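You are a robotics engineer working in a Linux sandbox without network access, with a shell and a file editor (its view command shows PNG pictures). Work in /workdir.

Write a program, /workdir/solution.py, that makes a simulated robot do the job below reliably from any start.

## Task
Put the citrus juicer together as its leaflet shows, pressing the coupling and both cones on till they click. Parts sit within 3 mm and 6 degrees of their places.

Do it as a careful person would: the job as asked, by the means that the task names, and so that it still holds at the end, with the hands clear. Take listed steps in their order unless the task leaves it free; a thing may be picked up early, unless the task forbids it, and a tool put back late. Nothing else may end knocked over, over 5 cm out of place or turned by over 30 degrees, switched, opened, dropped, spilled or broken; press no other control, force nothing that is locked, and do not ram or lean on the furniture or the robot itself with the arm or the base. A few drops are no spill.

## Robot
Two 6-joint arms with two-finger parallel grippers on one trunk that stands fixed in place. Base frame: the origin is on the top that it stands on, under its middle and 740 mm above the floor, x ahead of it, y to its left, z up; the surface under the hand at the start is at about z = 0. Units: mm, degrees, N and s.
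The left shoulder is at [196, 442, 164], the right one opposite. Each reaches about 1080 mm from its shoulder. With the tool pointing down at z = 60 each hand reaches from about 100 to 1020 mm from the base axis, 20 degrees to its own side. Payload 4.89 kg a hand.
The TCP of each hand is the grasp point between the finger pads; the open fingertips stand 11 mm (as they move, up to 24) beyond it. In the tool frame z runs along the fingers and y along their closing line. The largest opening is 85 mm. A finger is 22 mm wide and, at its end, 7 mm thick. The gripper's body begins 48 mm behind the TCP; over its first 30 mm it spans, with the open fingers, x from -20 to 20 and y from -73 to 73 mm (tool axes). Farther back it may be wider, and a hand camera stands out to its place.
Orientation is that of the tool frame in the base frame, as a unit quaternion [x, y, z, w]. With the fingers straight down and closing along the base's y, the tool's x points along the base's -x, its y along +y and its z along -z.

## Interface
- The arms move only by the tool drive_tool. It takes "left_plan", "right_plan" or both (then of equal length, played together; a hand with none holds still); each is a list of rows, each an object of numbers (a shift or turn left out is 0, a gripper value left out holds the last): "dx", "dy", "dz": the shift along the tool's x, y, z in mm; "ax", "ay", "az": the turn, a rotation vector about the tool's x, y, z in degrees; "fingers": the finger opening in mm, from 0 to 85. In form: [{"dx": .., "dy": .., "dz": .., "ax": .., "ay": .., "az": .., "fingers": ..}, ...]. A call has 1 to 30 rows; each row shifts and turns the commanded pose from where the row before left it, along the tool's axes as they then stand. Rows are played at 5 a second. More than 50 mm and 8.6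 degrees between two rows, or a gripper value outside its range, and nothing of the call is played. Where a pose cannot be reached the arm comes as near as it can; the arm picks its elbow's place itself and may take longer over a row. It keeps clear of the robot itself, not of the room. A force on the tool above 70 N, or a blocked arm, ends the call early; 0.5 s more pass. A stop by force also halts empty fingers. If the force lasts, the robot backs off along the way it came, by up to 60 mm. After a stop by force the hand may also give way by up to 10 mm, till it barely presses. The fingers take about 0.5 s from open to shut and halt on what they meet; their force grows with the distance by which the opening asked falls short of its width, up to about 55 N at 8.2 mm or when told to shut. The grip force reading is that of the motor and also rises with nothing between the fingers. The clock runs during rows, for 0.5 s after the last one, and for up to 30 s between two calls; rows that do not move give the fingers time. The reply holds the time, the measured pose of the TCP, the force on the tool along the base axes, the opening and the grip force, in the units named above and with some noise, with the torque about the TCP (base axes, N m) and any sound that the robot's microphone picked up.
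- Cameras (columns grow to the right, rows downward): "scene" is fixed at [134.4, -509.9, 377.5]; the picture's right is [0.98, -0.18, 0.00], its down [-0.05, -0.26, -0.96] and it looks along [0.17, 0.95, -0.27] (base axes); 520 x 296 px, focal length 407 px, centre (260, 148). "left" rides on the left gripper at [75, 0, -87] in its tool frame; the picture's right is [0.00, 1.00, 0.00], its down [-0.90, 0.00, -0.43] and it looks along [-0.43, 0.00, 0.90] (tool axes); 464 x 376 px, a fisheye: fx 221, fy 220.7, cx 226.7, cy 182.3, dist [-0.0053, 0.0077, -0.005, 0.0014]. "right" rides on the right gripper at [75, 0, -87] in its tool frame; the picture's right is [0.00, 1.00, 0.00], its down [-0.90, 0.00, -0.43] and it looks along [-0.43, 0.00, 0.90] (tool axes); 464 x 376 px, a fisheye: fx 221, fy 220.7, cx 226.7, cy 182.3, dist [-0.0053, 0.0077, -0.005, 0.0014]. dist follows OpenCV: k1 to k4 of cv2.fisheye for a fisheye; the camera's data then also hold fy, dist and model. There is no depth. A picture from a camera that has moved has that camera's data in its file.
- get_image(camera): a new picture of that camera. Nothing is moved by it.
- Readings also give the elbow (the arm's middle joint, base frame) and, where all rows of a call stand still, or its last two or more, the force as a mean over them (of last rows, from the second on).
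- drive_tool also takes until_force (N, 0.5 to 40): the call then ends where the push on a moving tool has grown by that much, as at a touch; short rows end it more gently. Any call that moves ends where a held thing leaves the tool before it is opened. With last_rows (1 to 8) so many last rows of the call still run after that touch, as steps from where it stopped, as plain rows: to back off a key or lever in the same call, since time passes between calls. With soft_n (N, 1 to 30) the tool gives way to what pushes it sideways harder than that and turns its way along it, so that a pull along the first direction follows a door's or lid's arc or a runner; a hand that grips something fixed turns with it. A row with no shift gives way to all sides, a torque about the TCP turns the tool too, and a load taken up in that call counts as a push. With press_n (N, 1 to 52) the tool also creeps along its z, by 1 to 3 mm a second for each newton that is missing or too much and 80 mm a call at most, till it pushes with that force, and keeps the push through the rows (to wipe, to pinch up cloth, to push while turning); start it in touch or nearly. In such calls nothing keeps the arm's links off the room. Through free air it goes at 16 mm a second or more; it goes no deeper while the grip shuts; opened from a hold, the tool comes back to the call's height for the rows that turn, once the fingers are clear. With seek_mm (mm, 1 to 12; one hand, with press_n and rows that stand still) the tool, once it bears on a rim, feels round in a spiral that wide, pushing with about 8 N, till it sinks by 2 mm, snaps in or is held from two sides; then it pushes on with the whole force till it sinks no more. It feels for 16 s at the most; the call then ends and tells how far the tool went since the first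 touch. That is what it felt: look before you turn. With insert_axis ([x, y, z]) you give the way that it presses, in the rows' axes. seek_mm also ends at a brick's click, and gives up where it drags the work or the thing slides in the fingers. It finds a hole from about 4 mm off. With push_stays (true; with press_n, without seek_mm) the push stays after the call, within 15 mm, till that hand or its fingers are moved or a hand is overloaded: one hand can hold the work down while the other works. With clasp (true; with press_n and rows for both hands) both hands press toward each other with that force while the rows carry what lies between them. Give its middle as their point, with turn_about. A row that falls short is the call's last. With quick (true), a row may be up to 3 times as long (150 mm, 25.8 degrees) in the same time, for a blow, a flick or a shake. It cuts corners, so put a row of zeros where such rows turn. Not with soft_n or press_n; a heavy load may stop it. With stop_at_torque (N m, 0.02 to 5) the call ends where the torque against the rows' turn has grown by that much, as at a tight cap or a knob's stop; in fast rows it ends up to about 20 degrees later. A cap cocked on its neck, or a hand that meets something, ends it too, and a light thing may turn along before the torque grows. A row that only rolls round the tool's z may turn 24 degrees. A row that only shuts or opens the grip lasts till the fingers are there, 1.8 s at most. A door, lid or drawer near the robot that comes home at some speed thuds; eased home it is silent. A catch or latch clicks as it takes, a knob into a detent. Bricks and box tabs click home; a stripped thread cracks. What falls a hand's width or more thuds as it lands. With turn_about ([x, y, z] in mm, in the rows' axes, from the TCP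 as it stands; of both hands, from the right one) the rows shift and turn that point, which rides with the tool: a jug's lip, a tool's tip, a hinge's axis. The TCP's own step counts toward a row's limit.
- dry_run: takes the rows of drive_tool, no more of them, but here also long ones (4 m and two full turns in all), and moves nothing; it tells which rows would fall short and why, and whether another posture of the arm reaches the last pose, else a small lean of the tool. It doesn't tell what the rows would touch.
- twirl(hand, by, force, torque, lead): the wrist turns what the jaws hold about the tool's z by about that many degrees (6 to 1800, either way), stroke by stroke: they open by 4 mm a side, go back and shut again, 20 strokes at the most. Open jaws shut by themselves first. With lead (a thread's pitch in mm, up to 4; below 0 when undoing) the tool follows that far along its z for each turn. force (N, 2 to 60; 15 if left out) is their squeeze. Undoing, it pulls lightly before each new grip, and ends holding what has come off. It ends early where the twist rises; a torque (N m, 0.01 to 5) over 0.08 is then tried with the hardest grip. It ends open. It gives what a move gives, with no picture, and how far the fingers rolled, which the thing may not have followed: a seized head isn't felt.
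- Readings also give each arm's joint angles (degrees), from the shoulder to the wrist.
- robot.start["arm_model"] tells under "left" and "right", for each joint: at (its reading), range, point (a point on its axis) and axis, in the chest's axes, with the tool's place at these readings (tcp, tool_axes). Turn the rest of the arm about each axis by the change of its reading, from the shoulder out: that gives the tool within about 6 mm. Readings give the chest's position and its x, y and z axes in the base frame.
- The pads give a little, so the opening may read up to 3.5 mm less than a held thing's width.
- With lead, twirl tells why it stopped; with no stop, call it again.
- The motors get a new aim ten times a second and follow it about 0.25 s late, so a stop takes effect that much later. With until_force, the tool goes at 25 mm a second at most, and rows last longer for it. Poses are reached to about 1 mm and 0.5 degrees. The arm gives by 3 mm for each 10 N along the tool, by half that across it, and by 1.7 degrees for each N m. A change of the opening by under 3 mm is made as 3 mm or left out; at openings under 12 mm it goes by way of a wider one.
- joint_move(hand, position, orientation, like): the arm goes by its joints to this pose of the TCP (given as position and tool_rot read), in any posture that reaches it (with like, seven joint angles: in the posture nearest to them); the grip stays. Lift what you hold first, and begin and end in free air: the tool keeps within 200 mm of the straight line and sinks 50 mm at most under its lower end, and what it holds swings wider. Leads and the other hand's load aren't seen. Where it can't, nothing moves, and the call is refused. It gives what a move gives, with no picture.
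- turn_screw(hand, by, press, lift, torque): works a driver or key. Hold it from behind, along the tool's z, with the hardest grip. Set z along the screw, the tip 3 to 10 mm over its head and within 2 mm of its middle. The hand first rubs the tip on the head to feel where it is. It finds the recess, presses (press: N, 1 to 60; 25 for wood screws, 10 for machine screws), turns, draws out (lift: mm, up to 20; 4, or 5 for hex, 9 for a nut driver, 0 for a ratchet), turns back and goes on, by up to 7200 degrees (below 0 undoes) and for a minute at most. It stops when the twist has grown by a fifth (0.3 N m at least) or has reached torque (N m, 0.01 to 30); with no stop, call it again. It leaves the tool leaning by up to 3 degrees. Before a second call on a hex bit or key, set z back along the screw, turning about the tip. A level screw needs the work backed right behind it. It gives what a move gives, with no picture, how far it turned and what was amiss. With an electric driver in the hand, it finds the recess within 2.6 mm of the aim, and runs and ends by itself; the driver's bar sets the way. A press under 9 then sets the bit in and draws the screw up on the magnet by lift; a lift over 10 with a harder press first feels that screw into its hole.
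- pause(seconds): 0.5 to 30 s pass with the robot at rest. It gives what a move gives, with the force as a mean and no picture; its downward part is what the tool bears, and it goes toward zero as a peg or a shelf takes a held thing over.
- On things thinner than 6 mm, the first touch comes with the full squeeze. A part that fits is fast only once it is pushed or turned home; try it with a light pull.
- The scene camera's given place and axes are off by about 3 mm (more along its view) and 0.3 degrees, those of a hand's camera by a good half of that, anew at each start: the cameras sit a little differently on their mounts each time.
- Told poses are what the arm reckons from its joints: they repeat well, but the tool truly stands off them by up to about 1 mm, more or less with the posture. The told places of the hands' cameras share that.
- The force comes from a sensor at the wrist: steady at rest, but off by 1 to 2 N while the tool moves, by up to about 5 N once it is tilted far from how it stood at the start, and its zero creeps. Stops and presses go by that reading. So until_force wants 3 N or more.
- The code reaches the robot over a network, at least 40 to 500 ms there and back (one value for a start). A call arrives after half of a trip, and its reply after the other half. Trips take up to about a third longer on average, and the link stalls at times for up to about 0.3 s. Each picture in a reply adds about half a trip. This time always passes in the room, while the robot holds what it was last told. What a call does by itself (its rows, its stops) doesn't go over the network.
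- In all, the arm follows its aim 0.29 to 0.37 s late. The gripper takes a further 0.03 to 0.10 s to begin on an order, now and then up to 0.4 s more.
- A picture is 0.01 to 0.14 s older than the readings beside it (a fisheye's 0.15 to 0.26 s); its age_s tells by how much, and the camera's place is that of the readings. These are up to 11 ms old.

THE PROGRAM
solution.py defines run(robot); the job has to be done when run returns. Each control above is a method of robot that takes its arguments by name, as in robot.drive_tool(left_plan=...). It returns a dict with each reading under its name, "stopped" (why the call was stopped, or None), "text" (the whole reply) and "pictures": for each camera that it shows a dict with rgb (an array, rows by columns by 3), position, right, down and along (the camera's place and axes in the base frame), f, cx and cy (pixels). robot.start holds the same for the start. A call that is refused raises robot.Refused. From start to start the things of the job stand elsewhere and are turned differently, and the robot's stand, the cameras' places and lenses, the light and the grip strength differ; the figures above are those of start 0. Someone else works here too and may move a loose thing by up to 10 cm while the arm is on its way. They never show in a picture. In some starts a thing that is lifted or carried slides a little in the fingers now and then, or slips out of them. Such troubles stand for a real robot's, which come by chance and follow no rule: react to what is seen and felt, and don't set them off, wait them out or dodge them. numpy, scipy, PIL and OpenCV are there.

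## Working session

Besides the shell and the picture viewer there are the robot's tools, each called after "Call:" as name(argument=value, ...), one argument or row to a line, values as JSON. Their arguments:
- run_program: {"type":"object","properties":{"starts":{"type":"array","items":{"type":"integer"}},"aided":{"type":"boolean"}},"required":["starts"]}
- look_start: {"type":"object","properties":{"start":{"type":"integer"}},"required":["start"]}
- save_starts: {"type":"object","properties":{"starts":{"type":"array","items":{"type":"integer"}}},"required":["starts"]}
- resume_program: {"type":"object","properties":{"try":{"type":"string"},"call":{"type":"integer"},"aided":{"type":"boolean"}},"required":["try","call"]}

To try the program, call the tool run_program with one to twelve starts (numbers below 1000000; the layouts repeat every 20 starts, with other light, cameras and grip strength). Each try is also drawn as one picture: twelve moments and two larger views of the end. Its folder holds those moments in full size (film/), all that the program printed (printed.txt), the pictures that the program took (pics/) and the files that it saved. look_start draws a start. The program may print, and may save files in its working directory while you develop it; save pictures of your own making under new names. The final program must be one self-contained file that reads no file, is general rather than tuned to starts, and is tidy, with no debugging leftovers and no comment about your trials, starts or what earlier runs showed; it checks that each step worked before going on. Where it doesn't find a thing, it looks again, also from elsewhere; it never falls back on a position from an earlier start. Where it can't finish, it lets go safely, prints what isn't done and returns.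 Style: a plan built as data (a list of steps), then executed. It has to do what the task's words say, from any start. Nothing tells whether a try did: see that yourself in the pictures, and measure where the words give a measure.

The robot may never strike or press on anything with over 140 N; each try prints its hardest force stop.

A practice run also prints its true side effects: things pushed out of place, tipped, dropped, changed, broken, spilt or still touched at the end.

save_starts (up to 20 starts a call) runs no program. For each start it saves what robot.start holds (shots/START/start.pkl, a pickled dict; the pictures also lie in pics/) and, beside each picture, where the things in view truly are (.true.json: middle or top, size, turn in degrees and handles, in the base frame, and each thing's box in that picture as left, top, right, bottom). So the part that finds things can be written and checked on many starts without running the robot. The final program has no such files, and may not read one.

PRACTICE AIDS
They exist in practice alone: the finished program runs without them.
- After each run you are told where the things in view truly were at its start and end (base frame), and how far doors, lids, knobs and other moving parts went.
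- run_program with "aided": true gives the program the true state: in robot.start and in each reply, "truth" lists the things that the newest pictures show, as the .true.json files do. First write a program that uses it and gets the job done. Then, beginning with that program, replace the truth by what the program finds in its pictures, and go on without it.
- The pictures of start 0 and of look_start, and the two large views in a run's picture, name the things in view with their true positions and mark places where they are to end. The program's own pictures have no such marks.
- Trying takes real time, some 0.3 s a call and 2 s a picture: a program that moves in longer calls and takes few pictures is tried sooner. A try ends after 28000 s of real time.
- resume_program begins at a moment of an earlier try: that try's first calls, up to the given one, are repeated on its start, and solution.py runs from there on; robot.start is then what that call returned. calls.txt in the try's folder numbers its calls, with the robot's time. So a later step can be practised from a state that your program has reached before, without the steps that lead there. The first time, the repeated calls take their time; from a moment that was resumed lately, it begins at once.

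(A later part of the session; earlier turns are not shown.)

```bash
cd /workdir && cat dev/job.py
```

```text
class Held(NamedTuple):
    hand: str
    part: Part
    grasp: Grasps


class Job(Eyes):
    def __init__(self, robot):
        super().__init__(robot)
        self.lost, self.corrections, self.askew = set(), [], set()
        self.clicks_before = 0

    def nudge(self, part):
        """Pushes a part that no grasp reaches along the bench, and finds it again."""
        hand, start, end = self.best_nudge(part)
        way = end[0] - start[0]
        self.spread(hand, 0)
        self.reach(hand, raised(start, 60), [start, end])
        if not self.feel(hand, start, 4):
            self.advance(hand, end, 5, until_force=6)
            self.line(hand, shifted(self.aims[hand], -10 * unit(way)))
        self.shift(hand, 70, 20)
        self.note(part, shifted(self.where[part], way - 20 * unit(way)))
        self.retrieve(part)

    def approach(self, part):
        """Brings a hand over the part until the plan and what the camera sees there agree."""
        for _ in range(6):
            if part in KEYS:
                self.orient(KEYS[part][0])
            self.orient(part)
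            if self.stand_in(part) is part and middle_of(part, self.where[part])[2] < 40 and not self.picks(part):
                self.nudge(part)
                continue
            carry, planned = self.choose(part), self.where[part]
            tool = compose(planned, carry.grasp.tools)
            self.spread(carry.hand, carry.grasp.opening)
            self.reach(carry.hand, raised(tool, 45, 45), [tool])
            self.locate(carry.hand, part)
            still_fits = self.worth(carry.hand, part, self.where[part], carry.grasp.only(None))[0] > -np.inf
            if still_fits and part in self.oriented and max(apart(planned, self.where[part])) < 10:
                return carry
        raise Trouble(f"the {part.name} keeps moving")

    def pick(self, part):
        hand, grasp, goal, to_seat = self.approach(part)
        way = way_in(part, self.where[part])
        self.line(hand, shifted(compose(self.where[part], grasp.tools), 45 * way))
        if not self.track(part, self.look(hand)):
            raise Trouble(f"the {part.name} has moved")
        pose = self.where[part]
        tool = compose(pose, grasp.tools)
        self.line(hand, shifted(tool, 36 * way))
        self.feel(hand, tool, 4)
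        miss = (self.pose(hand)[0] - tool[0]) @ tool[1]
        if np.linalg.norm(miss) < 3:
            self.grip(hand, 0)
        if abs(self.gap(hand) - grasp.width) > 3.5:
            self.shift(hand, 2.5)
            self.grip(hand, grasp.opening)
            self.line(hand, shifted(tool, 45 * way), 20)
            self.shift(hand, 35)
            self.forget_turn(part)
            if is_perched(part, pose):
                self.lost.add(part)
                self.give_up(hand, tool)
            self.locate(hand, part)
            if part is SPINDLE and apart(pose, self.where[part])[0] < 3:
                self.search(part, pose[0])
            elif apart(pose, self.where[part])[0] < 3:
                self.give_up(hand, tool)
            raise Trouble(f"the fingers didn't get hold of the {part.name}")
        grasp = grasp._replace(tools=compose(grasp.tools, (miss * [1, 0, 1], np.eye(3))))
        balls = balls_of(part)
        self.loads[hand] = np.column_stack([(balls[:, :3] - grasp.tools[0]) @ grasp.tools[1], balls[:, 3]])
        self.held = Held(hand, part, grasp)
        del self.room.posts[part]
        self.shift(hand, 32, 8)
        self.shift(hand, 78, 26)
        self.check_hold()
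        return goal, to_seat

    def holds(self):
        return self.gap(self.held.hand) > self.held.grasp.width - 4

    def check_hold(self):
        if not self.holds():
            raise Trouble(f"the {self.held.part.name} slipped out of the fingers")

    def let_go(self, pose):
        hand, part, grasp = self.held
        toppled, aim = is_toppled(part, self.where[part]), self.aims[hand]
        self.loads[hand], self.held = (), None
        self.note(part, pose)
        self.clues.pop(part, None)
        if toppled:
            self.lost.add(part)
        if toppled and part in (RING, BASKET):
            # From its edge a disc falls toward the hand, which has to be gone before the disc starts to roll.
            self.follow(hand, [aim, aim, *straight(aim, raised(aim, 0, 88), 45)], grasp.width + 8)
        else:
            self.grip(hand, grasp.width + 8)
        if toppled and part in (LIME, LEMON):
            self.line(hand, raised(aim, 0, 55), 6)
        self.shift(hand, 45, 12)

    def set_down(self, rest):
        hand, _, grasp = self.held
        tool = compose(rest, grasp.tools)
        self.reach(hand, raised(tool, 110), [tool])
        self.line(hand, raised(tool, 25), 25)
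        self.feel(hand, raised(tool, -4), 2)
        self.check_hold()
        self.let_go(rest)

    def put_back(self):
        """Empties the hand: sets its part down on a free place or else on what is below it, or notes where it fell."""
        hand, part, grasp = self.held
        self.grip(hand, 0)
        pose = compose(self.pose(hand), inverse(grasp.tools))
        if not self.holds():
            self.loads[hand], self.held = (), None
            self.where[part] = pose
            self.lost.add(part)
            self.grip(hand, grasp.width + 8)
            return self.shift(hand, 50, 12)
        if self.room.from_things(pose[0][None, None], 0)[0] < 0:
            self.shift(hand, 90, 10)
        rests = [rest for spot in self.spots(part, self.where[part][0])[:60] for rest in self.resting_poses(part, spot)]
        if part is COUPLING:
            rests += [standing(*middle_of(part, rest)[:2], yaw_of(rest)) for rest in rests]
        if part is SPINDLE:
            holder = self.where[HOLDER]
            rests = [standing(*holder[0][:2], yaw_of(holder) + yaw, HOLDER_FLOOR) for yaw in range(0, 360, 60)] + rests
        for rest in rests:
            if self.worth(hand, part, rest, grasp.only(None))[0] > -np.inf:
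                return self.set_down(rest)
        self.feel(hand, raised(self.pose(hand), -self.pose(hand)[0][2]), 4)
        self.let_go(compose(self.pose(hand), inverse(grasp.tools)))
        self.lost.add(part)

    def retrieve(self, part):
        """Finds a part that has fallen: in the seat or the holder under it, or else on the bench."""
        fell = self.where[part][0]
        self.forget_turn(part)
        if part.lies:
            self.may_lie.add(part)
        if part is SPINDLE and math.dist(fell[:2], self.where[HOLDER][0][:2]) < 5:
            self.take_note(HOLDER, self.where[HOLDER])
        elif part is SPINDLE and math.dist(fell[:2], self.where[BASE][0][:2]) < 5:
            self.note(part, standing(*self.where[BASE][0][:2], yaw_of(self.where[part]), part.seat))
        else:
            self.search(part, fell)

    def push(self, hand, limit, zero, depth):
        """Presses down in short steps, giving way to the side, until something clicks or the force reaches the limit."""
        clicks, lowest = self.clicks, self.pose(hand)[0][2] - depth
        for _ in range(int(limit / 3 + depth)):
            force = self.force(hand) - zero
            if self.clicks > clicks or force[2] > limit or self.pose(hand)[0][2] < lowest:
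                break
            position, axes = self.aims[hand]
            if self.follow(hand, [(position + np.append(0.1 * force[:2], -min(limit / 4, 1.5)), axes)]):
                break
        self.follow(hand, straight(self.aims[hand], raised(self.pose(hand), 0.2), 5))

    def sink(self, tool, zero):
        """Lowers the held part until it bears on something; returns how far it is short of its seat."""
        hand, part, _ = self.held
        for may_wiggle in (part is SPINDLE, False):
            if (short := self.lower(tool)) > 1.5:
                self.push(hand, min(part.bears, 10), zero, short + 1)
            short = self.pose(hand)[0][2] - tool[0][2]
            if not may_wiggle or short < part.entered:
                return short
            self.wiggle()

    def lower(self, tool):
        hand, part, _ = self.held
        position, axes = self.aims[hand]
        self.feel(hand, (np.append(position[:2], tool[0][2] - 4), axes), min(part.bears / 4, 2.5))
        self.check_hold()
        return self.pose(hand)[0][2] - tool[0][2]

    def wiggle(self):
        """Turns the spindle to and fro under a light push until its hexagon drops in."""
        hand, _, grasp = self.held
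        start = self.pose(hand)
        spindle = compose(raised(start, -2), inverse(grasp.tools))
        for angle in (5, 10, 0, -5, -10, -16, -22, -28, -34, -20, -6, 8, 16, 22, 28, 34, 17, 0):
            pose = compose((spindle[0], rz(angle) @ spindle[1]), grasp.tools)
            if self.slack(hand, self.arms[hand].joints(*pose), self.gap(hand), skip=self.fitted)[0] > -3:
                self.line(hand, pose)
            if self.pose(hand)[0][2] < start[0][2] - 1.2:
                break

    def slide(self, tool):
        """How far the held part has slid down in the fingers, felt by touching it down on the rim beside its seat."""
        hand, part, _ = self.held
        depth = part.entry - part.seat
        self.shift(hand, depth + 2, 5)
        self.line(hand, (self.aims[hand][0] + 4 * unit(tool[1][:, 1]), tool[1]))
        return max(self.lower(tool) - depth, 0)

    def tap_about(self, tool, zero):
        """Taps the held part down at places ever farther from the aim until it goes in."""
        hand, part, _ = self.held
        rim = self.pose(hand)[0][2]
        for count in range(part not in (RING, COVER), 45):
            level = self.pose(hand)[0][2]
            rim = level if level < rim - 12 else max(rim, level)
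            above = max(rim, tool[0][2] + part.entry - part.seat) + 2
            spot = tool[0] + 0.5 * math.sqrt(count) * rz(137.5 * count)[:, 0]
            stops = [(self.aims[hand][0], above)] * 2 + [(spot, above)] * 2 + [(spot, rim + 0.5)] + [(spot, rim - 1.3)] * 2
            self.follow(hand, [(np.append(place[:2], height), tool[1]) for place, height in stops])
            self.check_hold()
            if self.pose(hand)[0][2] < rim - 0.7 and self.sink(tool, zero) < part.entered:
                break
        return self.pose(hand)[0][2] - tool[0][2]

    def insert(self, seat):
        """Puts the held part into its seat."""
        hand, part, grasp = self.held
        host = self.stand_in(BASE)
        if not self.sight(host, [hand], seat[1] @ grasp.tools[1]):
            self.search(host, self.where[host][0])
        if np.linalg.norm((self.where[host][0] - seat[0])[:2]) > 10:
            raise Trouble("the juicer has moved")
        middle = self.where[host][0][:2]
        seat = np.append(middle + np.clip((self.where[BASE][0][:2] - middle) / 2, -0.6, 0.6), part.seat), seat[1]
        tool = compose(seat, grasp.tools)
        clear = max(done.seat + done.height for done in self.fitted) + 14 - part.seat
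        self.reach(hand, raised(tool, max(clear, 70)), [tool])
        self.line(hand, raised(tool, clear), 25)
        self.settle(hand)
        self.check_hold()
        zero = self.force(hand)
        self.line(hand, raised(tool, clear - 2))
        self.feel(hand, raised(tool, part.entry - part.seat + 4), 4)
        short = self.sink(tool, zero)
        if part in (RING, COVER) and short > 3:
            tool = raised(tool, self.slide(tool))
            short = self.pose(hand)[0][2] - tool[0][2]
        if short > part.entered:
            short = self.tap_about(tool, zero)
        if part.click_at and self.clicks == self.clicks_before and short < part.entered:
            self.push(hand, part.bears, zero, short + 6)
        if not -3.5 < short < (part.entered if part.click_at else min(part.entered, 7.5 if part in (SPINDLE, PITCHER) else 4)):
            self.line(hand, raised(self.pose(hand), clear + 20 - short), 10)
            self.forget_turn(part)
            raise Trouble(f"the {part.name} didn't go in")
        if part in (BASKET, RING):
            # Lower down, the opening fingers would catch on the basket's floor or ledge.
            self.shift(hand, 2.5 - min(short, 0))
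        self.let_go((seat[0], compose(self.pose(hand), inverse(grasp.tools))[1] if part is SPINDLE else seat[1]))

    def press_home(self, part):
        """Presses on the part's top with the fingertips until it clicks."""
        gap, height = part.click_at
        hand, tool = self.best_tool(part, upright_grasps((0, 0, height), range(0, 360, 15), part.leans, gap, False))
        tool = compose(self.where[part], tool)
        self.spread(hand, gap)
        self.reach(hand, raised(tool, 45), [tool])
        self.settle(hand)
        zero, clicks = self.force(hand), self.clicks
        self.line(hand, raised(tool, 18))
        self.feel(hand, raised(tool, -4), 2.5)
        self.push(hand, 55, zero, 12)
        self.grip(hand, gap + 10)
        self.shift(hand, 45)
        if self.clicks == clicks:
            self.forget_turn(part)
            raise Trouble(f"the {part.name} didn't click")

    def twist(self, part):
        """By how much a seated part has to be turned to agree with the part that sets its turn."""
        return wrap(yaw_of(self.where[KEYS[part][0]]) - yaw_of(self.where[part]))

    def straighten(self, part, play):
        """Turns a seated part toward its place, with its handle or tab between the open fingers."""
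        def turns():
            angle = np.clip(self.twist(part), -25, 25)
            return [*np.linspace(0, angle + math.copysign(math.degrees(play / radius), angle), 12), angle]

        radius, height, width = LEVERS[part]
        forks = upright_grasps((radius, 0, height), (0, 180), (0, 10, 20, 30, 40), width + 9, False)
        hand, fork = self.best_tool(part, forks, turns()[::11])
        self.spread(hand, forks.width)
        self.reach(hand, raised(compose(self.where[part], fork), 60), [compose(self.where[part], fork)])
        self.track(part, self.look(hand))
        position, axes = self.where[part]
        arc = [compose((position, axes @ rz(angle)), fork) for angle in turns()]
        self.line(hand, raised(arc[0], 30))
        if not self.feel(hand, arc[0], 4) and not self.follow(hand, arc[1:], until_force=8):
            self.note(part, (position, axes @ rz(turns()[-1])))
        self.shift(hand, 60, 15)

    def check_seat(self, part):
        """Looks whether the part sits in the juicer; one that is a little off is set anew."""
        seat = self.where[part]
        view = self.sight(part)
        if view is None:
            self.lost.add(part)
        if view is None or not is_seated(part, self.where[part]):
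            raise Trouble(f"the {part.name} isn't in its seat")
        distance, angle = apart(seat, self.where[part])
        if not part.click_at and max(distance - 3.5, angle - 5) > 1.5 * self.corrections.count(part):
            self.corrections.append(part)
            raise Trouble(f"the {part.name} sits askew")

    def persist(self, attempt, part=None):
        """Repeats an attempt till it reports success; after a mishap the hand is emptied and the part found again."""
        for _ in range(16):
            try:
                if self.held:
                    self.put_back()
                if part in self.lost:
                    self.retrieve(part)
                    self.lost.remove(part)
                if attempt(part):
                    self.dead_ends, self.room.berth = {hand: [] for hand in HANDS}, BERTH
                    return
            except Trouble as trouble:
                print(f"Trying again: {trouble}.")
        raise Trouble("all tries have failed")

    def try_to_move(self, part):
        self.set_down(self.pick(part)[0])
        return True

    def make_way(self, part):
        """Moves loose parts away from one that they hem in; where that isn't enough, the hand may pass closer by things."""
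        self.keep_free = [self.where[part][0]]
        while not self.picks(part) and (other := self.neighbour(part)):
            self.persist(self.try_to_move, other)
        self.keep_free = []
        if not self.picks(part):
            self.room.berth = 0.0

    def try_to_bring(self, part):
        if self.ahead(part).picks(part):
            return True
        self.make_way(part)
        if not self.picks(part):
            return True
        self.try_to_move(part)
        return False

    def try_to_fit(self, part):
        def clicked():
            return part.click_at and self.clicks > self.clicks_before and is_seated(part, self.where[part])

        if not clicked():
            self.make_way(part)
            goal, to_seat = self.pick(part)
            if not to_seat:
                self.set_down(goal)
                return False
            self.clicks_before = self.clicks
            self.insert(goal)
        if part.click_at and not clicked():
            self.press_home(part)
        self.check_seat(part)
        return True

    def try_to_rise(self, _):
        for hand in HANDS:
            if self.pose(hand)[0][2] < 260:
                self.travel(hand, raised(self.pose(hand), 260 - self.pose(hand)[0][2]))
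        return True

    def gather(self):
        """Moves the parts that the growing juicer would cut off from the arms."""
        self.orient(BASE)
        for part in BULKY:
            self.persist(self.try_to_bring, part)

    def fit(self, part):
        self.clicks_before = self.clicks
        self.persist(self.try_to_fit, part)
        self.fitted.append(part)
        if part is COUPLING:
            self.forget_turn(part)

    def align(self, part):
        """Measures how a seated part is turned and corrects it; a turn that remains is noted for the report."""
        self.askew.add(part)
        for attempt in range(10):
            try:
                self.orient_anew(part)
                self.orient(KEYS[part][0])
                if abs(self.twist(part)) < 3 + 0.2 * attempt:
                    return self.askew.remove(part)
                self.straighten(part, 4.5 + min(0.7 * attempt, 2))
            except Trouble as trouble:
                print(f"Trying again: {trouble}.")
                if part is self.fitted[-1] and attempt in (1, 5):
                    self.fit(self.fitted.pop())

    def stand_clear(self):
        self.persist(self.try_to_rise)


PLAN = [
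    ("find the parts", Job.survey),
    ("bring the parts within reach", Job.gather),
    ("press the drive coupling onto the motor base", Job.fit, COUPLING),
    ("put the drive spindle into the coupling", Job.fit, SPINDLE),
    ("set the juice pitcher on the base", Job.fit, PITCHER),
    ("turn the pitcher's handle to its side of the base", Job.align, PITCHER),
    ("hang the pulp basket into the pitcher", Job.fit, BASKET),
    ("see that the handle has stayed there", Job.align, PITCHER),
    ("lay the pulp control ring into the basket", Job.fit, RING),
    ("turn the ring's tab toward the handle", Job.align, RING),
    ("press the lime cone onto the spindle", Job.fit, LIME),
    ("press the lemon cone onto the lime cone", Job.fit, LEMON),
    ("check the handle once more", Job.align, PITCHER),
    ("check the tab once more", Job.align, RING),
    ("put the dust cover on", Job.fit, COVER),
]


def run(robot):
    job = Job(robot)
    left = list(PLAN)
    try:
        while left:
            _, step, *arguments = left[0]
            step(job, *arguments)
            left.pop(0)
    except (Trouble, robot.Refused) as trouble:
        print(f"Stopped: {trouble}.")
    try:
        job.stand_clear()
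    except (Trouble, robot.Refused) as trouble:
        print(f"The hands aren't clear: {trouble}.")
    for part in job.askew:
        print(f"Not done: the {part.name} is still turned by {abs(job.twist(part)):.0f} degrees.")
    for words, *_ in left:
        print(f"Not done: {words}.")
    if not left and not job.askew:
        print("The juicer is put together.")
```

```bash
cd /workdir && cat dev/eyes.py
```

```text
STATIONS = (("right", -280), ("right", -100), *(("left", y) for y in (80, 250, 420, 590, 760, 880)))


def body_of(part, pose):
    return placed(pose, np.vstack([body for body, _ in LOOKS[part].outlines]))


def refine(part, views, pose, shift, swing):
    """The part's pose on its level that fits the views best, and its match."""
    spans = np.column_stack([shift * pose[1][:2], np.zeros((2, 3))])
    if part is HOLDER or is_lying(pose):
        spans = np.vstack([spans, [0, 0, 0, *(swing * pose[1][2])]])
    outlines = UNDERSIDE if part is BASKET and is_toppled(part, pose) else LOOKS[part].outlines
    return fit(views, outlines, pose, spans, part.height / 2 * UP)


def refine_freely(part, views, pose, random):
    """The same at any height and slant, found in ever smaller random steps and at first on blurred views."""
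    swing = 57 / part.size
    for size in np.geomspace(10, 0.4, 14):
        steps = random.normal(0, size, (500, 6)) * [1, 1, 1, swing, swing, 0]
        steps[0] = 0
        shown = [view.blurred if size > 2.5 else view for view in views]
        pose, score = best_step(shown, LOOKS[part].outlines, pose, steps, LOOKS[part].spot[2] * UP)
    return untwisted(pose), score


def basket_poses(states):
    """Poses from rows of numbers: x and y of the basket's middle, its gap to the bench, and its tilt about x and y."""
    axes = turn(np.column_stack([states[:, 3:], np.zeros(len(states))]))
    slant = np.hypot(axes[:, 0, 2], axes[:, 1, 2])
    lowest = np.min([(height - 13) * axes[:, 2, 2] - radius * slant for radius, height, *_ in BASKET_EDGES], axis=0)
    return np.column_stack([states[:, :2], np.abs(states[:, 2]) - lowest]) - 13 * axes[..., 2], axes


def guesses(part, x, y, level, may_lie):
    upright = {HOLDER: (0, 60, 120), SPINDLE: ()}.get(part, (0,))
    fallen = range(0, 180 if part is COUPLING else 360, 60) if may_lie and not level else ()
    return [*(standing(x, y, yaw, level) for yaw in upright), *(lying(part, x, y, yaw) for yaw in fallen)]


class Eyes(Planner):
    def __init__(self, robot):
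        super().__init__(robot)
        self.held = None
        self.latest, self.mounts = {}, {}
        self.clues, self.ruled_out = {}, {}
        self.oriented = set()
        self.may_lie = {COUPLING, SPINDLE}

    def calibrate(self, hand, picture, tool):
        """Finds where the camera truly sits on the gripper from how the open fingers show in its picture."""
        told = (picture["position"] - tool[0]) @ tool[1]
        pads, score = fit([View(picture, tool, told)], PADS, tool, np.eye(3, 6) * 7)
        self.mounts[hand] = told - (score > 0.45) * (pads[0] - tool[0]) @ tool[1]

    def viewfinder(self, hand):
        """The hand's latest view, less what its fingers and its load hide."""
        view = View(*self.latest[hand], self.mounts[hand])
        for body in finger_bodies(self.gap(hand)):
            view.hide(placed(view.tool, body))
        if self.held and self.held.hand == hand and self.held.part is not PITCHER:
            pose = compose(view.tool, inverse(self.held.grasp.tools))
            view.hide(1.06 * (body_of(self.held.part, pose) - pose[0]) + pose[0])
        return view

    def look(self, hand):
        self.settle(hand)
        self.latest[hand] = self.listen(self.robot.get_image(camera=hand))["pictures"][hand], self.pose(hand)
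        if hand not in self.mounts:
            self.calibrate(hand, *self.latest[hand])
        view = self.viewfinder(hand)
        centres, radii = joined([*self.shape(hand)[:5], *self.shape(self.other(hand)), (MAST[None, :, :3], MAST[:, 3])])
        view.hide_balls(centres[0], radii)
        return view

    def vantages(self, hand, points, toward, distances, axes, count=3000):
        """Tool poses from which the hand's camera sees the points from about that side, each with a price."""
        middle, ways = points.mean(axis=0), unit(toward + self.random.normal(0, 0.3, (count, 3)))
        distance = self.random.uniform(*distances, count)
        if axes is None:
            spin, lean = self.random.uniform((0, -45), (360, 45), (count, 2)).T
            axes = turn(spin[:, None] * UP) @ turn(lean[:, None] * [0, 1, 0]) @ DOWN
        axes = np.broadcast_to(axes, (count, 3, 3))
        tools = middle + distance[:, None] * ways - axes @ self.mounts[hand], axes
        view = self.viewfinder(hand)
        in_view = placed(view.tool, (points[::len(points) // 24 + 1] - tools[0][:, None]) @ axes)
        aside = np.linalg.norm(view.project(in_view.mean(axis=1)) - view.centre, axis=-1)
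        shown = view.sees(in_view).mean(axis=-1)
        joints = self.arms[hand].joints(*tools)
        prices = (30 * (1 - shown) + aside / 60 + distance / 25 + np.degrees(np.arccos(np.minimum(ways @ toward, 1))) / 4
                  + np.abs(joints - self.joints(hand)) @ [1, 1, 1, 0.5, 0.5, 0.3] / 50)
        if self.held:
            below = placed(tools, self.loads[hand][:, :3]) * [1, 1, 0]
            prices += 5 * (self.room.from_things(below, self.loads[hand][:, 3]) < 0)
        fair = np.flatnonzero((shown > 0.6) & np.isfinite(prices) & self.open_to(hand, joints))
        sightlines = middle + np.linspace(25, 150, 12)[:, None] * ways[fair, None]
        clear, height = self.margins(hand, joints[fair], self.gap(hand), self.loads[hand], partner=False)
        open_view = self.room.from_things(sightlines, 0, self.room.things_at(middle)) > 0
        fair = fair[(clear > 8) & (height > HEADROOM - 20) & open_view]
        return [(prices[i], hand, pick_out(tools, i)) for i in fair]

    def inspect(self, points, toward, distances, hands=HANDS, axes=None):
        """A view of the points from about that side, or None where no hand gets there."""
        options = [option for hand in hands if hand in self.mounts for option in self.vantages(hand, points, unit(toward), distances, axes)]
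        for _, hand, tool in sorted(options, key=lambda option: option[0])[:4]:
            if self.travel(hand, tool):
                return self.look(hand)
        return None

    def survey(self):
        """Looks along the bench for the wall, the leaflet and the parts."""
        for hand in HANDS:
            self.line(hand, (np.maximum(self.pose(hand)[0], [-np.inf, -np.inf, 340]), DOWN), fingers=85)
        self.room.wall = max(self.room.wall, self.pose("left")[0][1] + 130)
        views = []
        for hand, y in STATIONS:
            station = np.array([370.0, y, 330]), ry(12) @ DOWN
            if self.slack(hand, self.arms[hand].joints(*station), 85, partner=False)[0] >= 0 and self.travel(hand, station):
                views.append(self.look(hand))
                edge, score = bench_edge(views)
                self.room.wall = edge + 10 if score > 0.3 else max(self.room.wall, y + 330)
        front, middle, score = leaflet_place(views, self.room.wall - 10)
        if score < 0.5:
            raise Trouble("the leaflet isn't to be seen")
        self.room.leaflet, self.room.right_end = (front, middle), self.room.wall - 960
        for part in [part for part in LOOKS if part is not SPINDLE and not self.find(part, views)]:
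            self.search(part, np.array([350, middle, 0]))

    def take_note(self, part, pose):
        """Notes a measured pose; what stands in or on the part goes with it."""
        if part in self.fitted and part in self.where and np.linalg.norm(pose[0] - self.where[part][0]) > 6:
            for other in self.fitted:
                if other is not part:
                    self.note(other, (np.append(pose[0][:2], other.seat), self.where[other][1]))
                self.forget_turn(other)
        self.note(part, pose)
        if part is HOLDER:
            self.note(SPINDLE, raised(pose, HOLDER_FLOOR))

    def forget_turn(self, part):
        self.oriented.discard(part)
        self.clues.pop(part, None)
        self.ruled_out.pop(part, None)

    def track(self, part, view):
        """Measures the part near its noted place; tells whether it is there."""
        shown = self.stand_in(part)
        if shown is BASKET and is_perched(shown, self.where[shown]):
            return True
        pose, score = refine(shown, [view], self.where[shown], 8, 12)
        if score > LOOKS[shown].enough:
            if shown in self.fitted and view.sees(body_of(shown, pose)).mean() < 0.5:
                pose = self.where[shown]
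            if unit(view.camera[0] - raised(pose, shown.height)[0])[2] > 0.6:
                self.take_note(shown, pose)
            if shown is not part:
                view.hide(body_of(shown, pose))
            self.weigh(part, [view], np.append(pose[0][:2], self.where[part][0][2]))
        return score > LOOKS[shown].enough

    def witnesses(self, part, place, views):
        """The nearest views that would show the part at the place, if it could be there at all."""
        others = self.fitted if part in self.fitted else (part, SPINDLE)
        margin, steep = (6, 0.7) if part is SPINDLE else (-4, 0)

        def shows(view):
            sightline = np.vstack([place, np.linspace(place + LOOKS[part].spot[2] * UP, view.camera[0], 40)])[None]
            return (view.sees(place[None])[0] and unit(view.camera[0] - place)[2] > steep
                    and min(self.room.from_things(sightline, margin, others), self.room.from_fixtures(sightline, margin)) > 0)

        if any(math.dist(foot[:2], place[:2]) < 110 for foot in (UP, *(arm.root for arm in self.arms.values()))):
            return []
        return sorted(filter(shows, views), key=lambda view: math.dist(view.camera[0], place))[:3]

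    def find(self, part, views):
        """Seeks the part all over the views; tells whether it was found."""
        level = part.seat if part in self.fitted else 0.0
        xs, ys = np.arange(40, 625, CELL), np.arange(self.room.wall - 945, self.room.wall - 20, CELL)
        leads = [(strength, place, near) for strength, place in sightings(views, LOOKS[part].spot, xs, ys, level)
                 if (near := self.witnesses(part, place, views))]
        found = []
        for strength, place, near in leads[:5]:
            fits = [refine(part, near, guess, 8, 35) for guess in guesses(part, *place[:2], level, part in self.may_lie)]
            found += [(score + 0.2 * strength, pose, near) for pose, score in fits if score > LOOKS[part].enough]
        if found:
            _, pose, near = max(found, key=lambda entry: entry[0])
            self.forget_turn(part)
            self.take_note(part, pose)
            self.weigh(part, near, pose[0])
        return bool(found)

    def search(self, part, near):
        """Looks for a part that has gone astray, from near where it was lost outward."""
        places = box((230, 430), np.arange(self.room.wall - 150, self.room.right_end + 50, -170), [0])
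        may_perch = near[2] > 50 and part not in (*self.fitted, SPINDLE) and math.dist(near[:2], self.where[BASE][0][:2]) < 130
        if may_perch and self.find_perched(part):
            return
        for place in [near * [1, 1, 0], *sorted(places, key=lambda place: np.linalg.norm(place - near))]:
            if part is BASKET and part in self.may_lie and part not in self.fitted:
                self.room.posts[part] = [(*place[:2], 130, 130)]
                found = self.place_basket(self.look_round(place + circle(100, 40), (240, 320)), place, 150)
            else:
                view = self.inspect(place + circle(80, 0), UP, (250, 340))
                found = view and self.find(part, [view])
            if found and (not self.needs_examining(part) or self.examine(part)):
                return
        raise Trouble(f"the {part.name} isn't to be seen")

    def look_round(self, points, distances, toward=UP):
        return [view for side in (0, 120, 240) if (view := self.inspect(points, toward + 0.45 * rz(side)[:, 0], distances))]

    def place_basket(self, views, place, span):
        """Notes the likeliest way for a fallen basket to lie near the place; tells whether any is likely."""
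        def rate(states, edges, blur):
            poses = basket_poses(states)
            middles = placed(poses, 13 * UP[None])
            taken = np.minimum(self.room.from_things(middles, 0, {BASKET}), self.room.from_fixtures(middles, 0)) < -10
            return basket_match(views, poses, edges, blur) - np.abs(states[:, 2]) / 1000 - taken

        if len(views) < 2:
            return False
        count, draw = 1000 * span, self.random.uniform
        tilts = np.degrees(np.arccos(draw(-0.05, 1, count)))
        tilts[:count // 20], tilts[-count // 10:] = 0, 180 - tilts[-count // 10:] / 4
        states = np.column_stack([place[:2] + draw(-span, span, (count, 2)), np.maximum(draw(-40, 25, count), 0),
                                  tilts[:, None] * unit(self.random.normal(size=(count, 2)))])
        scores = np.concatenate([rate(batch, BASKET_EDGES[:2], 4) for batch in np.split(states, span // 5)])
        for size, kept in ((5, 400), (4, 200), (3, 100), (2, 60), (1.5, 40), (1, 20), (0.6, 10)):
            tries = states[np.argsort(-scores)[:kept]] + self.random.normal(0, size, (60, kept, 5)) * (np.arange(60) > 0)[:, None, None]
            scores = rate(tries.reshape(-1, 5), BASKET_EDGES, max(0.7 * size, 1)).reshape(60, kept)
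            states, scores = tries[scores.argmax(axis=0), np.arange(kept)], scores.max(axis=0)
        pose = untwisted(pick_out(basket_poses(states), scores.argmax()))
        if not is_perched(BASKET, pose):
            flat = lying(BASKET, *pose[0][:2], 0) if is_toppled(BASKET, pose) else standing(*pose[0][:2])
            pose = refine(BASKET, views, flat, 3, 0)[0]
        self.note(BASKET, pose)
        return scores.max() > 0.12

    def find_perched(self, part):
        """Seeks the part in and on the juicer; tells whether it was found."""
        x, y, _ = self.where[BASE][0]
        seat, span = standing(x, y, 0, part.seat), np.arange(-120, 120, CELL)
        self.room.posts[part] = [(x, y, BASE.radius + part.radius, part.entry + part.height + 25)]
        views = self.look_round(seat[0] + circle(65, 15), (170, 240))
        if len(views) < 2:
            return False
        leads = [lead for rise in (0, 15, 30) for lead in sightings(views, LOOKS[part].spot, x + span, y + span, part.seat + rise)]
        poses = [standing(*place[:2], 0, place[2]) for place in seat[0] + circle(22, 20, 8)]
        for _, place in sorted(leads, key=lambda lead: -lead[0])[:2]:
            poses += [raised(guess, place[2]) for guess in guesses(part, *place[:2], 0, part in (COUPLING, LIME, LEMON))]
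        fits = [refine_freely(part, views, pose, self.random) for pose in poses]
        fits = [(pose, score - 0.1) for pose, score in fits if is_perched(part, pose)]
        pose, score = max([refine(part, views, seat, 3, 0), *fits], key=lambda entry: entry[1])
        if score > LOOKS[part].enough:
            self.forget_turn(part)
            self.note(part, pose)
            self.weigh(part, views, pose[0])
        return score > LOOKS[part].enough

    def needs_examining(self, part):
        on_bench = self.where[part][0][2] < (85 if part is BASKET else 50)
        return part in self.may_lie - {COUPLING} and self.stand_in(part) is part and on_bench

    def examine(self, part):
        """Looks at a fallen part from three sides to see how it has come to rest; tells whether it is there."""
        pose = self.where[part]
        if part is BASKET:
            views = self.look_round(placed(pose, circle(55, 13)), (190, 260), unit(way_in(part, pose) + 0.7 * UP))
            found = self.place_basket(views, middle_of(part, pose), 25) and any(shows_slots(view, self.where[part]) for view in views)
        else:
            views = self.look_round(middle_of(part, pose) + circle(30, 0), (140, 200))
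            found = len(views) > 1 and self.find(part, views)
        if found and (is_lying(self.where[part]) or not LOOKS[part].marks):
            self.oriented.add(part)
        return found

    def stand_in(self, part):
        """What the part is measured by: the bright spindle hardly shows when it stands, and the basket hides what is below."""
        if part is SPINDLE and not is_lying(self.where[part]):
            return HOLDER if self.where[part][0][2] < HOLDER.height else BASE
        return BASKET if part in (BASE, PITCHER) and BASKET in self.fitted else part

    def sight(self, part, hands=HANDS, axes=None):
        """Measures the part from above its noted place; returns the view that showed it."""
        part = self.stand_in(part)
        for _ in range(3):
            view = self.inspect(body_of(part, self.where[part]), UP, (170, 290), hands, axes)
            if view and (self.track(part, view) or self.find(part, [view])):
                return view
        return None

    def locate(self, hand, part):
        """Measures the part from where the hand stands; where it isn't to be seen, it is sought."""
        part = self.stand_in(part)
        view = self.look(hand)
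        if not self.track(part, view) and not self.find(part, [view]):
            self.search(part, self.where[part][0])

    def weigh(self, part, views, position):
        """Adds what the views show of the part's turn to the earlier clues."""
        if not LOOKS[part].marks or is_lying(self.where[part]) or part is BASE and part in self.oriented:
            return
        slant = self.where[part][1] @ rz(-yaw_of(self.where[part]))
        news = sum(lettering(view, position) if part is BASE else bearings(view, LOOKS[part].marks, position, slant) for view in views)
        total, count = self.clues[part] = news + 0.7 * self.clues.get(part, 0)
        score = total / (count + 20) - self.ruled_out.get(part, 0)
        best = score.argmax()
        rivals = score[np.abs(wrap(YAWS - YAWS[best])) > (70 if part is BASE else 14)]
        sure = score[best] - rivals.max(initial=0) > 0.08 and count[best] > 30
        if sure or part not in self.oriented:
            before, at, after = score[[best - 1, best, (best + 1) % len(YAWS)]]
            self.note(part, (self.where[part][0], slant @ rz(YAWS[best] + (after - before) / (2 * at - before - after + 1e-6))))
        if sure:
            self.oriented.add(part)

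    def orient(self, part):
        """Looks at the part from more sides to see how it is turned."""
        if part not in self.oriented and self.needs_examining(part) and not self.examine(part):
            self.search(part, self.where[part][0])
        doubt = -0.02 * np.cos(np.radians(YAWS - yaw_of(self.where[part])))
        for attempt in range(7):
            if part in self.oriented:
                break
            if part is COUPLING:
                self.read_coupling(attempt)
            elif LOOKS[part].marks:
                total, count = self.clues.get(part, np.zeros((2, len(YAWS))))
                hope = (total - 0.15 * count) / (count + 20) - doubt
                yaw = YAWS[(hope + ndimage.uniform_filter1d(hope, 45, mode="wrap") / 10).argmax()]
                doubt += 0.1 * (np.abs(wrap(YAWS - yaw)) < 30)
                self.read_marks(part, yaw, 0)
        self.oriented.add(part)

    def read_marks(self, part, yaw, aside):
        """Looks at where the part's marks are if it is turned by yaw."""
        pose = self.where[part][0], rz(yaw)
        view = self.inspect(placed(pose, LOOKS[part].marks[0][0]), rz(yaw + aside) @ LOOKS[part].facing, (170, 280))
        if view and not self.track(part, view) and not self.sight(part):
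            self.search(self.stand_in(part), pose[0])

    def orient_anew(self, part):
        """Measures again how a seated part is turned, knowing that it can't have turned far."""
        self.orient(part)
        known = self.where[part]
        self.forget_turn(part)
        self.ruled_out[part] = np.abs(wrap(YAWS - yaw_of(known))) > 45
        for aside in (0, 45, -80, 20, -110):
            self.read_marks(part, yaw_of(known), aside)
            if part in self.oriented or part not in self.ruled_out:
                return self.orient(part)
        self.note(part, (self.where[part][0], known[1]))
        self.oriented.add(part)

    def read_coupling(self, attempt):
        """Looks into an end of the coupling to tell the hexagon socket from the round bore."""
        pose = self.where[COUPLING]
        if pose[1][2, 2] < -0.5 or is_lying(pose) and attempt % 2:
            pose = compose(pose, end_for_end(COUPLING))
        view = self.inspect(placed(pose, circle(12, 30)), pose[1][:, 2] + 0.6 * UP, (135, 210))
        if view is None:
            return
        seen, score = fit([view], LOOKS[COUPLING].outlines, pose, np.eye(2, 6) * 5)
        (socket, wide), (_, narrow) = (fit([view], hole, seen, np.eye(2, 6) * 1.5) for hole in (SOCKET, BORE))
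        corners, angle = hexagon(view, socket)
        for_socket = wide - narrow if is_lying(pose) else 2 * corners - 0.2
        if score < 0.4:
            if not self.sight(COUPLING):
                self.search(COUPLING, pose[0])
        elif abs(for_socket) > 0.08 and (for_socket > 0 or COUPLING not in self.fitted):
            pose = pose if is_lying(pose) else (pose[0], pose[1] @ rz(angle))
            self.note(COUPLING, pose if for_socket > 0 else compose(pose, end_for_end(COUPLING)))
            self.oriented.add(COUPLING)
```

```bash
cd /workdir && cat dev/see.py
```

```text
# Tints: weights of red, green and blue that set a part off from what lies behind it.
LIGHT, DARK = (0.33, 0.33, 0.33), (-0.33, -0.33, -0.33)
ORANGE, BLUE = (0.7, 0.0, -0.7), (-0.7, 0.0, 0.7)
YELLOW, GREEN = (-0.2, 0.8, -0.6), (-0.5, 0.8, -0.3)


class Look(NamedTuple):
    spot: tuple             # colour, radius and height by which the part is spotted from above
    outlines: list          # convex bodies, each with its tint (None where either side may be the lighter one)
    enough: float           # the match of the outlines from which on the part counts as seen
    marks: list = ()        # outlines that tell how it is turned
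    facing: tuple = ()      # the side from which the marks show best


# Colours: ranges of hue, saturation and brightness, in shares of the bench's colour.
ANY = (-999, 999)
GREENISH = (75, 135), (0.3, 9), ANY
GLINTING = "bare metal, which has no colour of its own but strong contrasts"
LOOKS = {
    BASKET: Look((None, 60.5, 25.5), [(lathe((62.6, 25.7)), LIGHT), (lathe((59.5, 25.5)), DARK), (lathe((6.8, 7.4)), DARK)], 0.17),
    BASE: Look((None, 52, 67.5), [(lathe((58, 5), (57.2, 54), (54.2, 67.5)), LIGHT), (lathe((54.2, 67.5)), LIGHT),
                                  (lathe((50.1, 67)), DARK)], 0.21, [(box((-28, 28), (-58,), (24, 38)), DARK)], (0, -1, 0.8)),
    RING: Look((((5, 33), (0.2, 9), ANY), 44, 2), [(lathe((44.7, 0), (44.7, 3)), ORANGE), (lathe((11.2, 1.5)), BLUE)], 0.5,
               [(box((35.5, 41), (-8, 8), (2, 22)), None), (box((36, 41), (-8, 8), (21,)), LIGHT)], (-0.3, 0, 1)),
    LEMON: Look((((38, 64), (0.5, 9), ANY), 27, 14), [(lathe((28, 0), (27.3, 13), (22, 26), (13.6, 38), (2, 46)), YELLOW)], 0.55),
    LIME: Look((GREENISH, 20, 10), [(lathe((21.5, 0), (21.8, 2), (16.2, 18), (10.8, 27), (1.8, 34)), YELLOW)], 0.55),
    COVER: Look((GREENISH, 11, 58), [(lathe((10.5, 49), (10.2, 63.5)), GREEN)], 0.5),
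    HOLDER: Look((((22, 58), (0.14, 0.5), (0.5, 9)), 25, 16),
                 [(box((-28, 28), (-22, 22), (0, 18)), ORANGE), (box((-28, 28), (-22, 22), (18,)), None)], 0.4),
    COUPLING: Look(((ANY, (-9, 0.45), (-9, 0.65)), 13, 13), [(lathe((10.6, 0), (10.6, 30)), DARK)], 0.55),
    PITCHER: Look((None, 56.5, 59.5), [(lathe((58.3, 59.5)), LIGHT), (lathe((54.8, 59.5)), DARK), (lathe((48.3, 2.5)), LIGHT),
                                       (lathe((15.2, 39.3)), LIGHT), (lathe((11.7, 39.3)), DARK)], 0.14,
                  [(box((55, 82), (-3.5, 3.5), (13, 19.5)), LIGHT), (box((55, 91), (-2.5, 2.5), (12, 56)), LIGHT)], (0.3, 0.3, 1)),
    SPINDLE: Look((GLINTING, 20, 7), [(lathe((5, 0), (5.4, 18), (5.4, 40)), LIGHT), (lathe((2.8, 18), (2.8, 54)), LIGHT)], 0.2)}
UNDERSIDE = [(lathe((49.5, 0)), LIGHT), (lathe((6.6, 0)), DARK), (lathe((62.6, 16), (62.6, 26)), None)]
# The basket's round edges: radius, height, the face from which they show, and whether they show from the side as well.
BASKET_EDGES = ((62.6, 25.7, 1, True), (62.6, 16, -1, True), (49.5, 0, -1, True), (59.5, 25.5, 1, False), (52.5, 18, 1, False))
SOCKET, BORE = [(lathe((5.4, 30)), DARK)], [(lathe((3.7, 30)), DARK)]
PADS = [*((box((-9.6, 10.7), (side * 42.2, side * 44.4), (-27.2, 7.7)), DARK) for side in (-1, 1)),
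        *((box((10.7,), (side * 44.4, side * 49.6), (-27.2, 7.7)), None) for side in (-1, 1))]


def outline(eye, points, spacing=2.5):
    """Evenly spaced points along the edge of a convex body as it is seen from the eye."""
    ahead = unit(points.mean(axis=0) - eye)
    rays = points - eye
    flat = rays @ np.linalg.svd([ahead])[2][1:].T / np.maximum(rays @ ahead, 1)[:, None]
    hull = cv2.convexHull((flat * 1000).astype(np.float32), returnPoints=False)[:, 0]
    hull = np.append(hull, hull[0])
    length = np.append(0, np.cumsum(np.linalg.norm(np.diff(flat[hull], axis=0), axis=1))) * np.linalg.norm(points.mean(axis=0) - eye)
    at = np.linspace(0, length[-1], int(np.clip(length[-1] / spacing, 16, 90)), endpoint=False)
    return np.stack([np.interp(at, length, points[hull, axis]) for axis in range(3)], axis=-1)


def doubled(vectors):
    """Vectors of the picture with their angle doubled, so that opposite ones are alike."""
    x, y = np.moveaxis(vectors, -1, 0)
    return np.stack([x * x - y * y, 2 * x * y], axis=-1)


def finger_bodies(gap):
    tip, half = tip_reach(gap), gap / 2
    sizes = ((12, half - 0.5, half + 8, tip - 40, tip + 1), (14, half + 5, half + 15, tip - 50, tip - 14),
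             (19, half, half + 32, tip - 70, tip - 41), (22, 0, 78, -82, -48))
    return [box((-wide, wide), side * np.linspace(inner, outer, 4), (back, front))
            for side in (-1, 1) for wide, inner, outer, back, front in sizes]


class View:
    """A hand camera's picture, the pose that it was taken from, and where in it nothing is in the way."""

    def __init__(self, picture, tool, mount):
        self.rgb = cv2.GaussianBlur(picture["rgb"].astype(np.float32), (0, 0), 0.9)
        self.tool = tool
        self.camera = tool[0] + tool[1] @ mount, np.array([picture[key] for key in ("right", "down", "along")]).T
        self.focal, self.centre = np.array([picture["f"], picture["fy"]]), np.array([picture["cx"], picture["cy"]])
        self.bend = [*picture["dist"][::-1], 1.0]
        rows, columns = np.indices(self.rgb.shape[:2])
        self.shown = (np.hypot(columns - self.centre[0], rows - self.centre[1]) < 1.04 * self.focal[0]).astype(np.uint8)
        self.shown[[0, 1, -2, -1]] = self.shown[:, [0, 1, -2, -1]] = 0
        self.fields = {}

    def project(self, points):
        local = (points - self.camera[0]) @ self.camera[1]
        off = np.maximum(np.hypot(local[..., 0], local[..., 1]), 1e-9)
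        angle = np.arctan2(off, local[..., 2])
        bent = angle * np.polyval(self.bend, np.minimum(angle, 1.3) ** 2)
        return local[..., :2] * (bent / off)[..., None] * self.focal + self.centre

    def sample(self, image, pixels):
        flat = np.asarray(pixels, np.float32).reshape(-1, pixels.shape[-2], 2)
        return cv2.remap(image, flat, None, cv2.INTER_LINEAR).reshape(pixels.shape[:-1] + image.shape[2:])

    def sees(self, points):
        return self.sample(self.shown, self.project(points)) > 0

    def hide(self, points):
        cv2.fillPoly(self.shown, [self.project(outline(self.camera[0], points)).round().astype(np.int32)], 0)

    def hide_balls(self, centres, radii):
        for centre, radius in zip(centres, radii):
            ray = centre - self.camera[0]
            if np.linalg.norm(ray) > radius + 20 and unit(ray) @ self.camera[1][:, 2] > 0:
                self.hide(centre + circle(1.1 * radius, 0, 12)[:, :2] @ np.linalg.svd([ray])[2][1:])

    def blurred(self):
        view = copy.copy(self)
        view.rgb, view.fields = cv2.GaussianBlur(self.rgb, (0, 0), 2), {}
        return view

    def slopes(self, tint):
        """The picture's gradient toward a tint, scaled so that all clear edges are about equally strong."""
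        if tint not in self.fields:
            level = np.sqrt(self.rgb + 4) @ np.float32(tint)
            field = np.dstack([cv2.Scharr(level, -1, 1, 0), cv2.Scharr(level, -1, 0, 1)])
            size = np.linalg.norm(field, axis=-1)
            grain = np.percentile(size[self.shown > 0], 35)
            self.fields[tint] = field / (cv2.dilate(size, np.ones((5, 5))) + 3 * grain)[..., None]
        return self.fields[tint]

    def runs_along(self, loops, blur):
        """At each point of the loops, how much the edges near it run along the loop, and whether it shows."""
        if blur not in self.fields:
            self.fields[blur] = blur * cv2.GaussianBlur(doubled(self.slopes(LIGHT)) * self.shown[..., None], (0, 0), blur)
        pixels = self.project(loops)
        tangents = unit(np.roll(pixels, -1, axis=-2) - np.roll(pixels, 1, axis=-2))
        return -(self.sample(self.fields[blur], pixels) * doubled(tangents)).sum(axis=-1), self.sample(self.shown, pixels)

    def from_above(self, image, xs, ys, height=0.0):
        """The image as it would lie on a level plane, and how much each cell of that plane counts."""
        points = box(xs, ys, [height]).reshape(len(xs), len(ys), 3)
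        pixels = self.project(points)
        steep = (self.camera[0][2] - height) / np.linalg.norm(points - self.camera[0], axis=-1)
        return self.sample(image, pixels), np.float32(self.sample(self.shown, pixels) * np.maximum(steep - 0.45, 0))

    def tones(self):
        """The picture in shares of the bench's own colour, which takes the light and the camera's cast out of it."""
        if "tones" not in self.fields:
            colours, weights = self.from_above(self.rgb, np.arange(120, 500, 10), self.camera[0][1] + np.arange(-400, 400, 10))
            self.fields["tones"] = self.rgb / np.median(colours[weights >= 0.5 * weights.max()] + 1, axis=0)
        return self.fields["tones"]

    def likeness(self, colour):
        """How much each pixel is of a colour (ranges of hue, saturation and brightness), or else of a light line."""
        if colour is GLINTING:
            level = np.log(self.rgb.mean(axis=-1) + 5)
            return 1.7 * np.tanh(10 * np.abs(cv2.GaussianBlur(level, (0, 0), 0.7) - cv2.GaussianBlur(level, (0, 0), 4)))
        if colour is None:
            level = np.sqrt(self.rgb.mean(axis=-1))
            ridge = level - cv2.GaussianBlur(level, (0, 0), 1.5)
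            return np.tanh(ridge / (3 * np.median(np.abs(ridge[self.shown > 0]))))
        values = cv2.cvtColor(self.tones(), cv2.COLOR_RGB2HSV)
        low, high = np.float32(colour).T
        return np.clip(0.5 + np.minimum(values - low, high - values) / np.float32([10, 0.08, 0.2]), 0, 1).min(axis=-1)

    def matches(self, looks, pose, moves):
        """How well the outlines lie on edges of the picture after each small move, and how many of their points show."""
        total, count = np.zeros(len(moves[0])), 0
        for body, tint in looks:
            points = outline((self.camera[0] - pose[0]) @ pose[1], body)
            pixels = self.project(placed(pose, points))
            normals = unit(np.roll(pixels, -1, axis=0) - np.roll(pixels, 1, axis=0))[:, ::-1] * [1, -1]
            normals *= -np.sign(((pixels - pixels.mean(axis=0)) * normals).sum())
            seen = self.sample(self.shown, pixels) > 0
            if seen.any():
                moved = self.project(placed(compose(pose, moves), points[seen]))
                along = (self.sample(self.slopes(tint or LIGHT), moved) * normals[seen]).sum(axis=-1)
                total += (along if tint else 1.3 * np.abs(along) - 0.3).sum(axis=-1)
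                count += seen.sum()
        return total, count


STILL = np.zeros((1, 3)), np.eye(3)[None]


def match(views, looks, pose, moves=STILL):
    totals, counts = zip(*(view.matches(looks, pose, moves) for view in views))
    return sum(totals) / (sum(counts) + 5)


def best_step(views, looks, pose, steps, pivot):
    """The pose after the step (a shift and a turn about the pivot, in its own axes) that matches best, and its match."""
    turns = turn(steps[:, 3:])
    moves = steps[:, :3] + pivot - turns @ pivot, turns
    scores = match(views, looks, pose, moves)
    return compose(pose, pick_out(moves, scores.argmax())), scores.max()


def fit(views, looks, pose, spans, pivot=np.zeros(3)):
    """Shifts and turns a pose within the spans (the longest step of each kind) till its outlines match."""
    spans = np.array(spans, float)
    nearest = min(np.linalg.norm(view.camera[0] - pose[0]) / view.focal[0] for view in views)
    size = max(np.linalg.norm(body - pivot, axis=1).max() for body, _ in looks)
    reach = np.linalg.norm(spans[:, :3], axis=1) + size * np.radians(np.linalg.norm(spans[:, 3:], axis=1))
    counts = np.ceil(reach / (1.5 * nearest)).astype(int)
    for _ in range(4):
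        pose, score = best_step(views, looks, pose, box(*(np.linspace(-1, 1, 2 * count + 1) for count in counts)) @ spans, pivot)
        spans, counts = 1.1 * spans / counts[:, None], np.full(len(spans), 2)
    return pose, score


CELL = 3.0


def mosaic(views, image_of, xs, ys, height=0.0):
    flat = [view.from_above(image_of(view), xs, ys, height) for view in views]
    return sum(cue * weight for cue, weight in flat) / (sum(weight for _, weight in flat) + 0.02)


def sightings(views, spot, xs, ys, level):
    """The likely places of a spot (colour, radius, height) above a level: a disc of the colour, or a ring of edges."""
    colour, radius, height = spot
    offsets = CELL * np.arange(-int(radius / CELL) - 6, int(radius / CELL) + 7)
    distance = np.hypot(offsets, offsets[:, None])
    inside = np.abs(distance - radius) < 2 if colour is None else distance < radius
    around = np.abs(distance - radius - (7 if colour is None else 11)) < 4
    cue = mosaic(views, lambda view: view.likeness(colour), xs, ys, level + height)
    score = cv2.filter2D(cue, -1, inside / inside.sum() - around / around.sum())
    peaks = np.argwhere(score >= np.maximum(cv2.dilate(score, np.ones((15, 15))), 0.35))
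    return sorted(((score[i, j], np.array([xs[i], ys[j], level + 1])) for i, j in peaks), key=lambda entry: -entry[0])


def bench_edge(views):
    """Where the dark joint between the bench and the wall on the left runs, if it shows."""
    xs, ys = np.arange(130, 560, CELL), np.arange(400, 1300, CELL)
    total, count = np.zeros((2, len(ys)))
    for view in views:
        light, weight = view.from_above(view.tones().mean(axis=-1), xs, ys)
        weight = cv2.erode(weight, np.ones((1, 11)))
        dip = np.minimum(np.roll(light, 4, axis=1), np.roll(light, -4, axis=1)) - light
        total += (weight * np.clip(dip / 0.06, -1, 1)).sum(axis=0)
        count += weight.sum(axis=0)
    score = total / (count + 3)
    return ys[score.argmax()], score.max()


def leaflet_place(views, edge):
    """The front edge and the middle of the white leaflet that stands behind the parts."""
    xs, ys = np.arange(420, 640, CELL), np.arange(edge - 800, edge, CELL)
    light = mosaic(views, lambda view: view.tones().min(axis=-1), xs, ys)
    step = np.clip(np.roll(light, -2, axis=0) - np.roll(light, 2, axis=0), 0, 0.3) / 0.3
    step = cv2.dilate(step, np.ones((3, 1)))[3:-3]
    along = np.abs(CELL * np.arange(-85, 86))
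    score = ndimage.correlate1d(step, np.where(along < 210, 1.0, -1.0) / (420 / CELL), axis=1, mode="constant")
    i, j = np.unravel_index(score.argmax(), score.shape)
    return xs[i + 3], ys[j], score[i, j]


YAWS = np.arange(0, 360, 2.0)


def bearings(view, marks, position, slant):
    """For each yaw, how well the marks of a part with that slant match, and how many of their points show."""
    moves = np.zeros((5, 3)), turn(YAWS[:5, None] * UP) @ rz(-YAWS[2])
    result = np.zeros((2, len(YAWS)))
    for first in range(0, len(YAWS), 5):
        result[0, first:first + 5], result[1, first:first + 5] = view.matches(marks, (position, slant @ rz(YAWS[first + 2])), moves)
    return result


def lettering(view, position):
    """The same for the dark brand name on the band round the motor base."""
    band = np.stack([circle(57.8, height, len(YAWS)) for height in range(16, 47)]) @ rz(90)
    rays = view.camera[0] - position - band[15]
    sharpness = (unit(rays) * unit(band[15] * [1, 1, 0])).sum(axis=-1) * view.focal[0] / np.linalg.norm(rays, axis=-1)
    weight = view.sees(position + band[6:-6]).all(axis=0) * np.clip(4 * sharpness - 1, 0, 1)
    light = view.sample(view.rgb, view.project(position + band)).mean(axis=-1) + 1
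    dark = np.clip((1 - light / ndimage.grey_closing(light, (11, 1)))[11:20].max(axis=0) / 0.13, 0, 1)
    return 55 * ndimage.uniform_filter1d([weight * (2 * dark - 1), weight], 29, mode="wrap")


def basket_match(views, poses, edges, blur):
    """For each pose of the basket, how well those of its edges that face a camera lie on edges of the pictures."""
    total, count = 0, 0
    for (radius, height, face, outside), view in itertools.product(edges, views):
        loops = placed(poses, circle(radius, height, 24))
        rays, outward = view.camera[0] - loops, loops - loops.mean(axis=1, keepdims=True)
        facing = (face * (rays * poses[1][:, None, :, 2]).sum(axis=-1) > 0) | outside & ((rays * outward).sum(axis=-1) > 0)
        along, shown = view.runs_along(loops, blur)
        total, count = total + (facing * along).sum(axis=-1), count + (facing * shown).sum(axis=-1)
    return total / (count + 12 * len(edges))


def shows_slots(view, pose):
    """Whether the sixteen slots of the basket's floor are to be seen where the pose has them."""
    points = placed(pose, np.stack([circle(radius, 1.5, 96) for radius in (24, 30, 36)]))
    power = np.abs(np.fft.rfft(view.sample(view.rgb, view.project(points)).mean(axis=(0, 2)))) ** 2
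    return view.sees(points).mean() > 0.7 and power[15:18].sum() > 0.4 * (power[8:40].sum() + 1000)


def hexagon(view, pose):
    """How plainly the hole in the coupling's top has six corners, and by how much they are turned against the pose."""
    rings = placed(pose, np.stack([circle(radius, 30, 60) for radius in (4.7, 5.2, 5.7)]))
    inside, edge, outside = view.sample(view.rgb, view.project(rings)).mean(axis=-1)
    wave = np.fft.rfft(edge)[6] / 30
    return abs(wave) / max((outside - inside).mean(), 0.5), -np.angle(wave, deg=True) / 6
```

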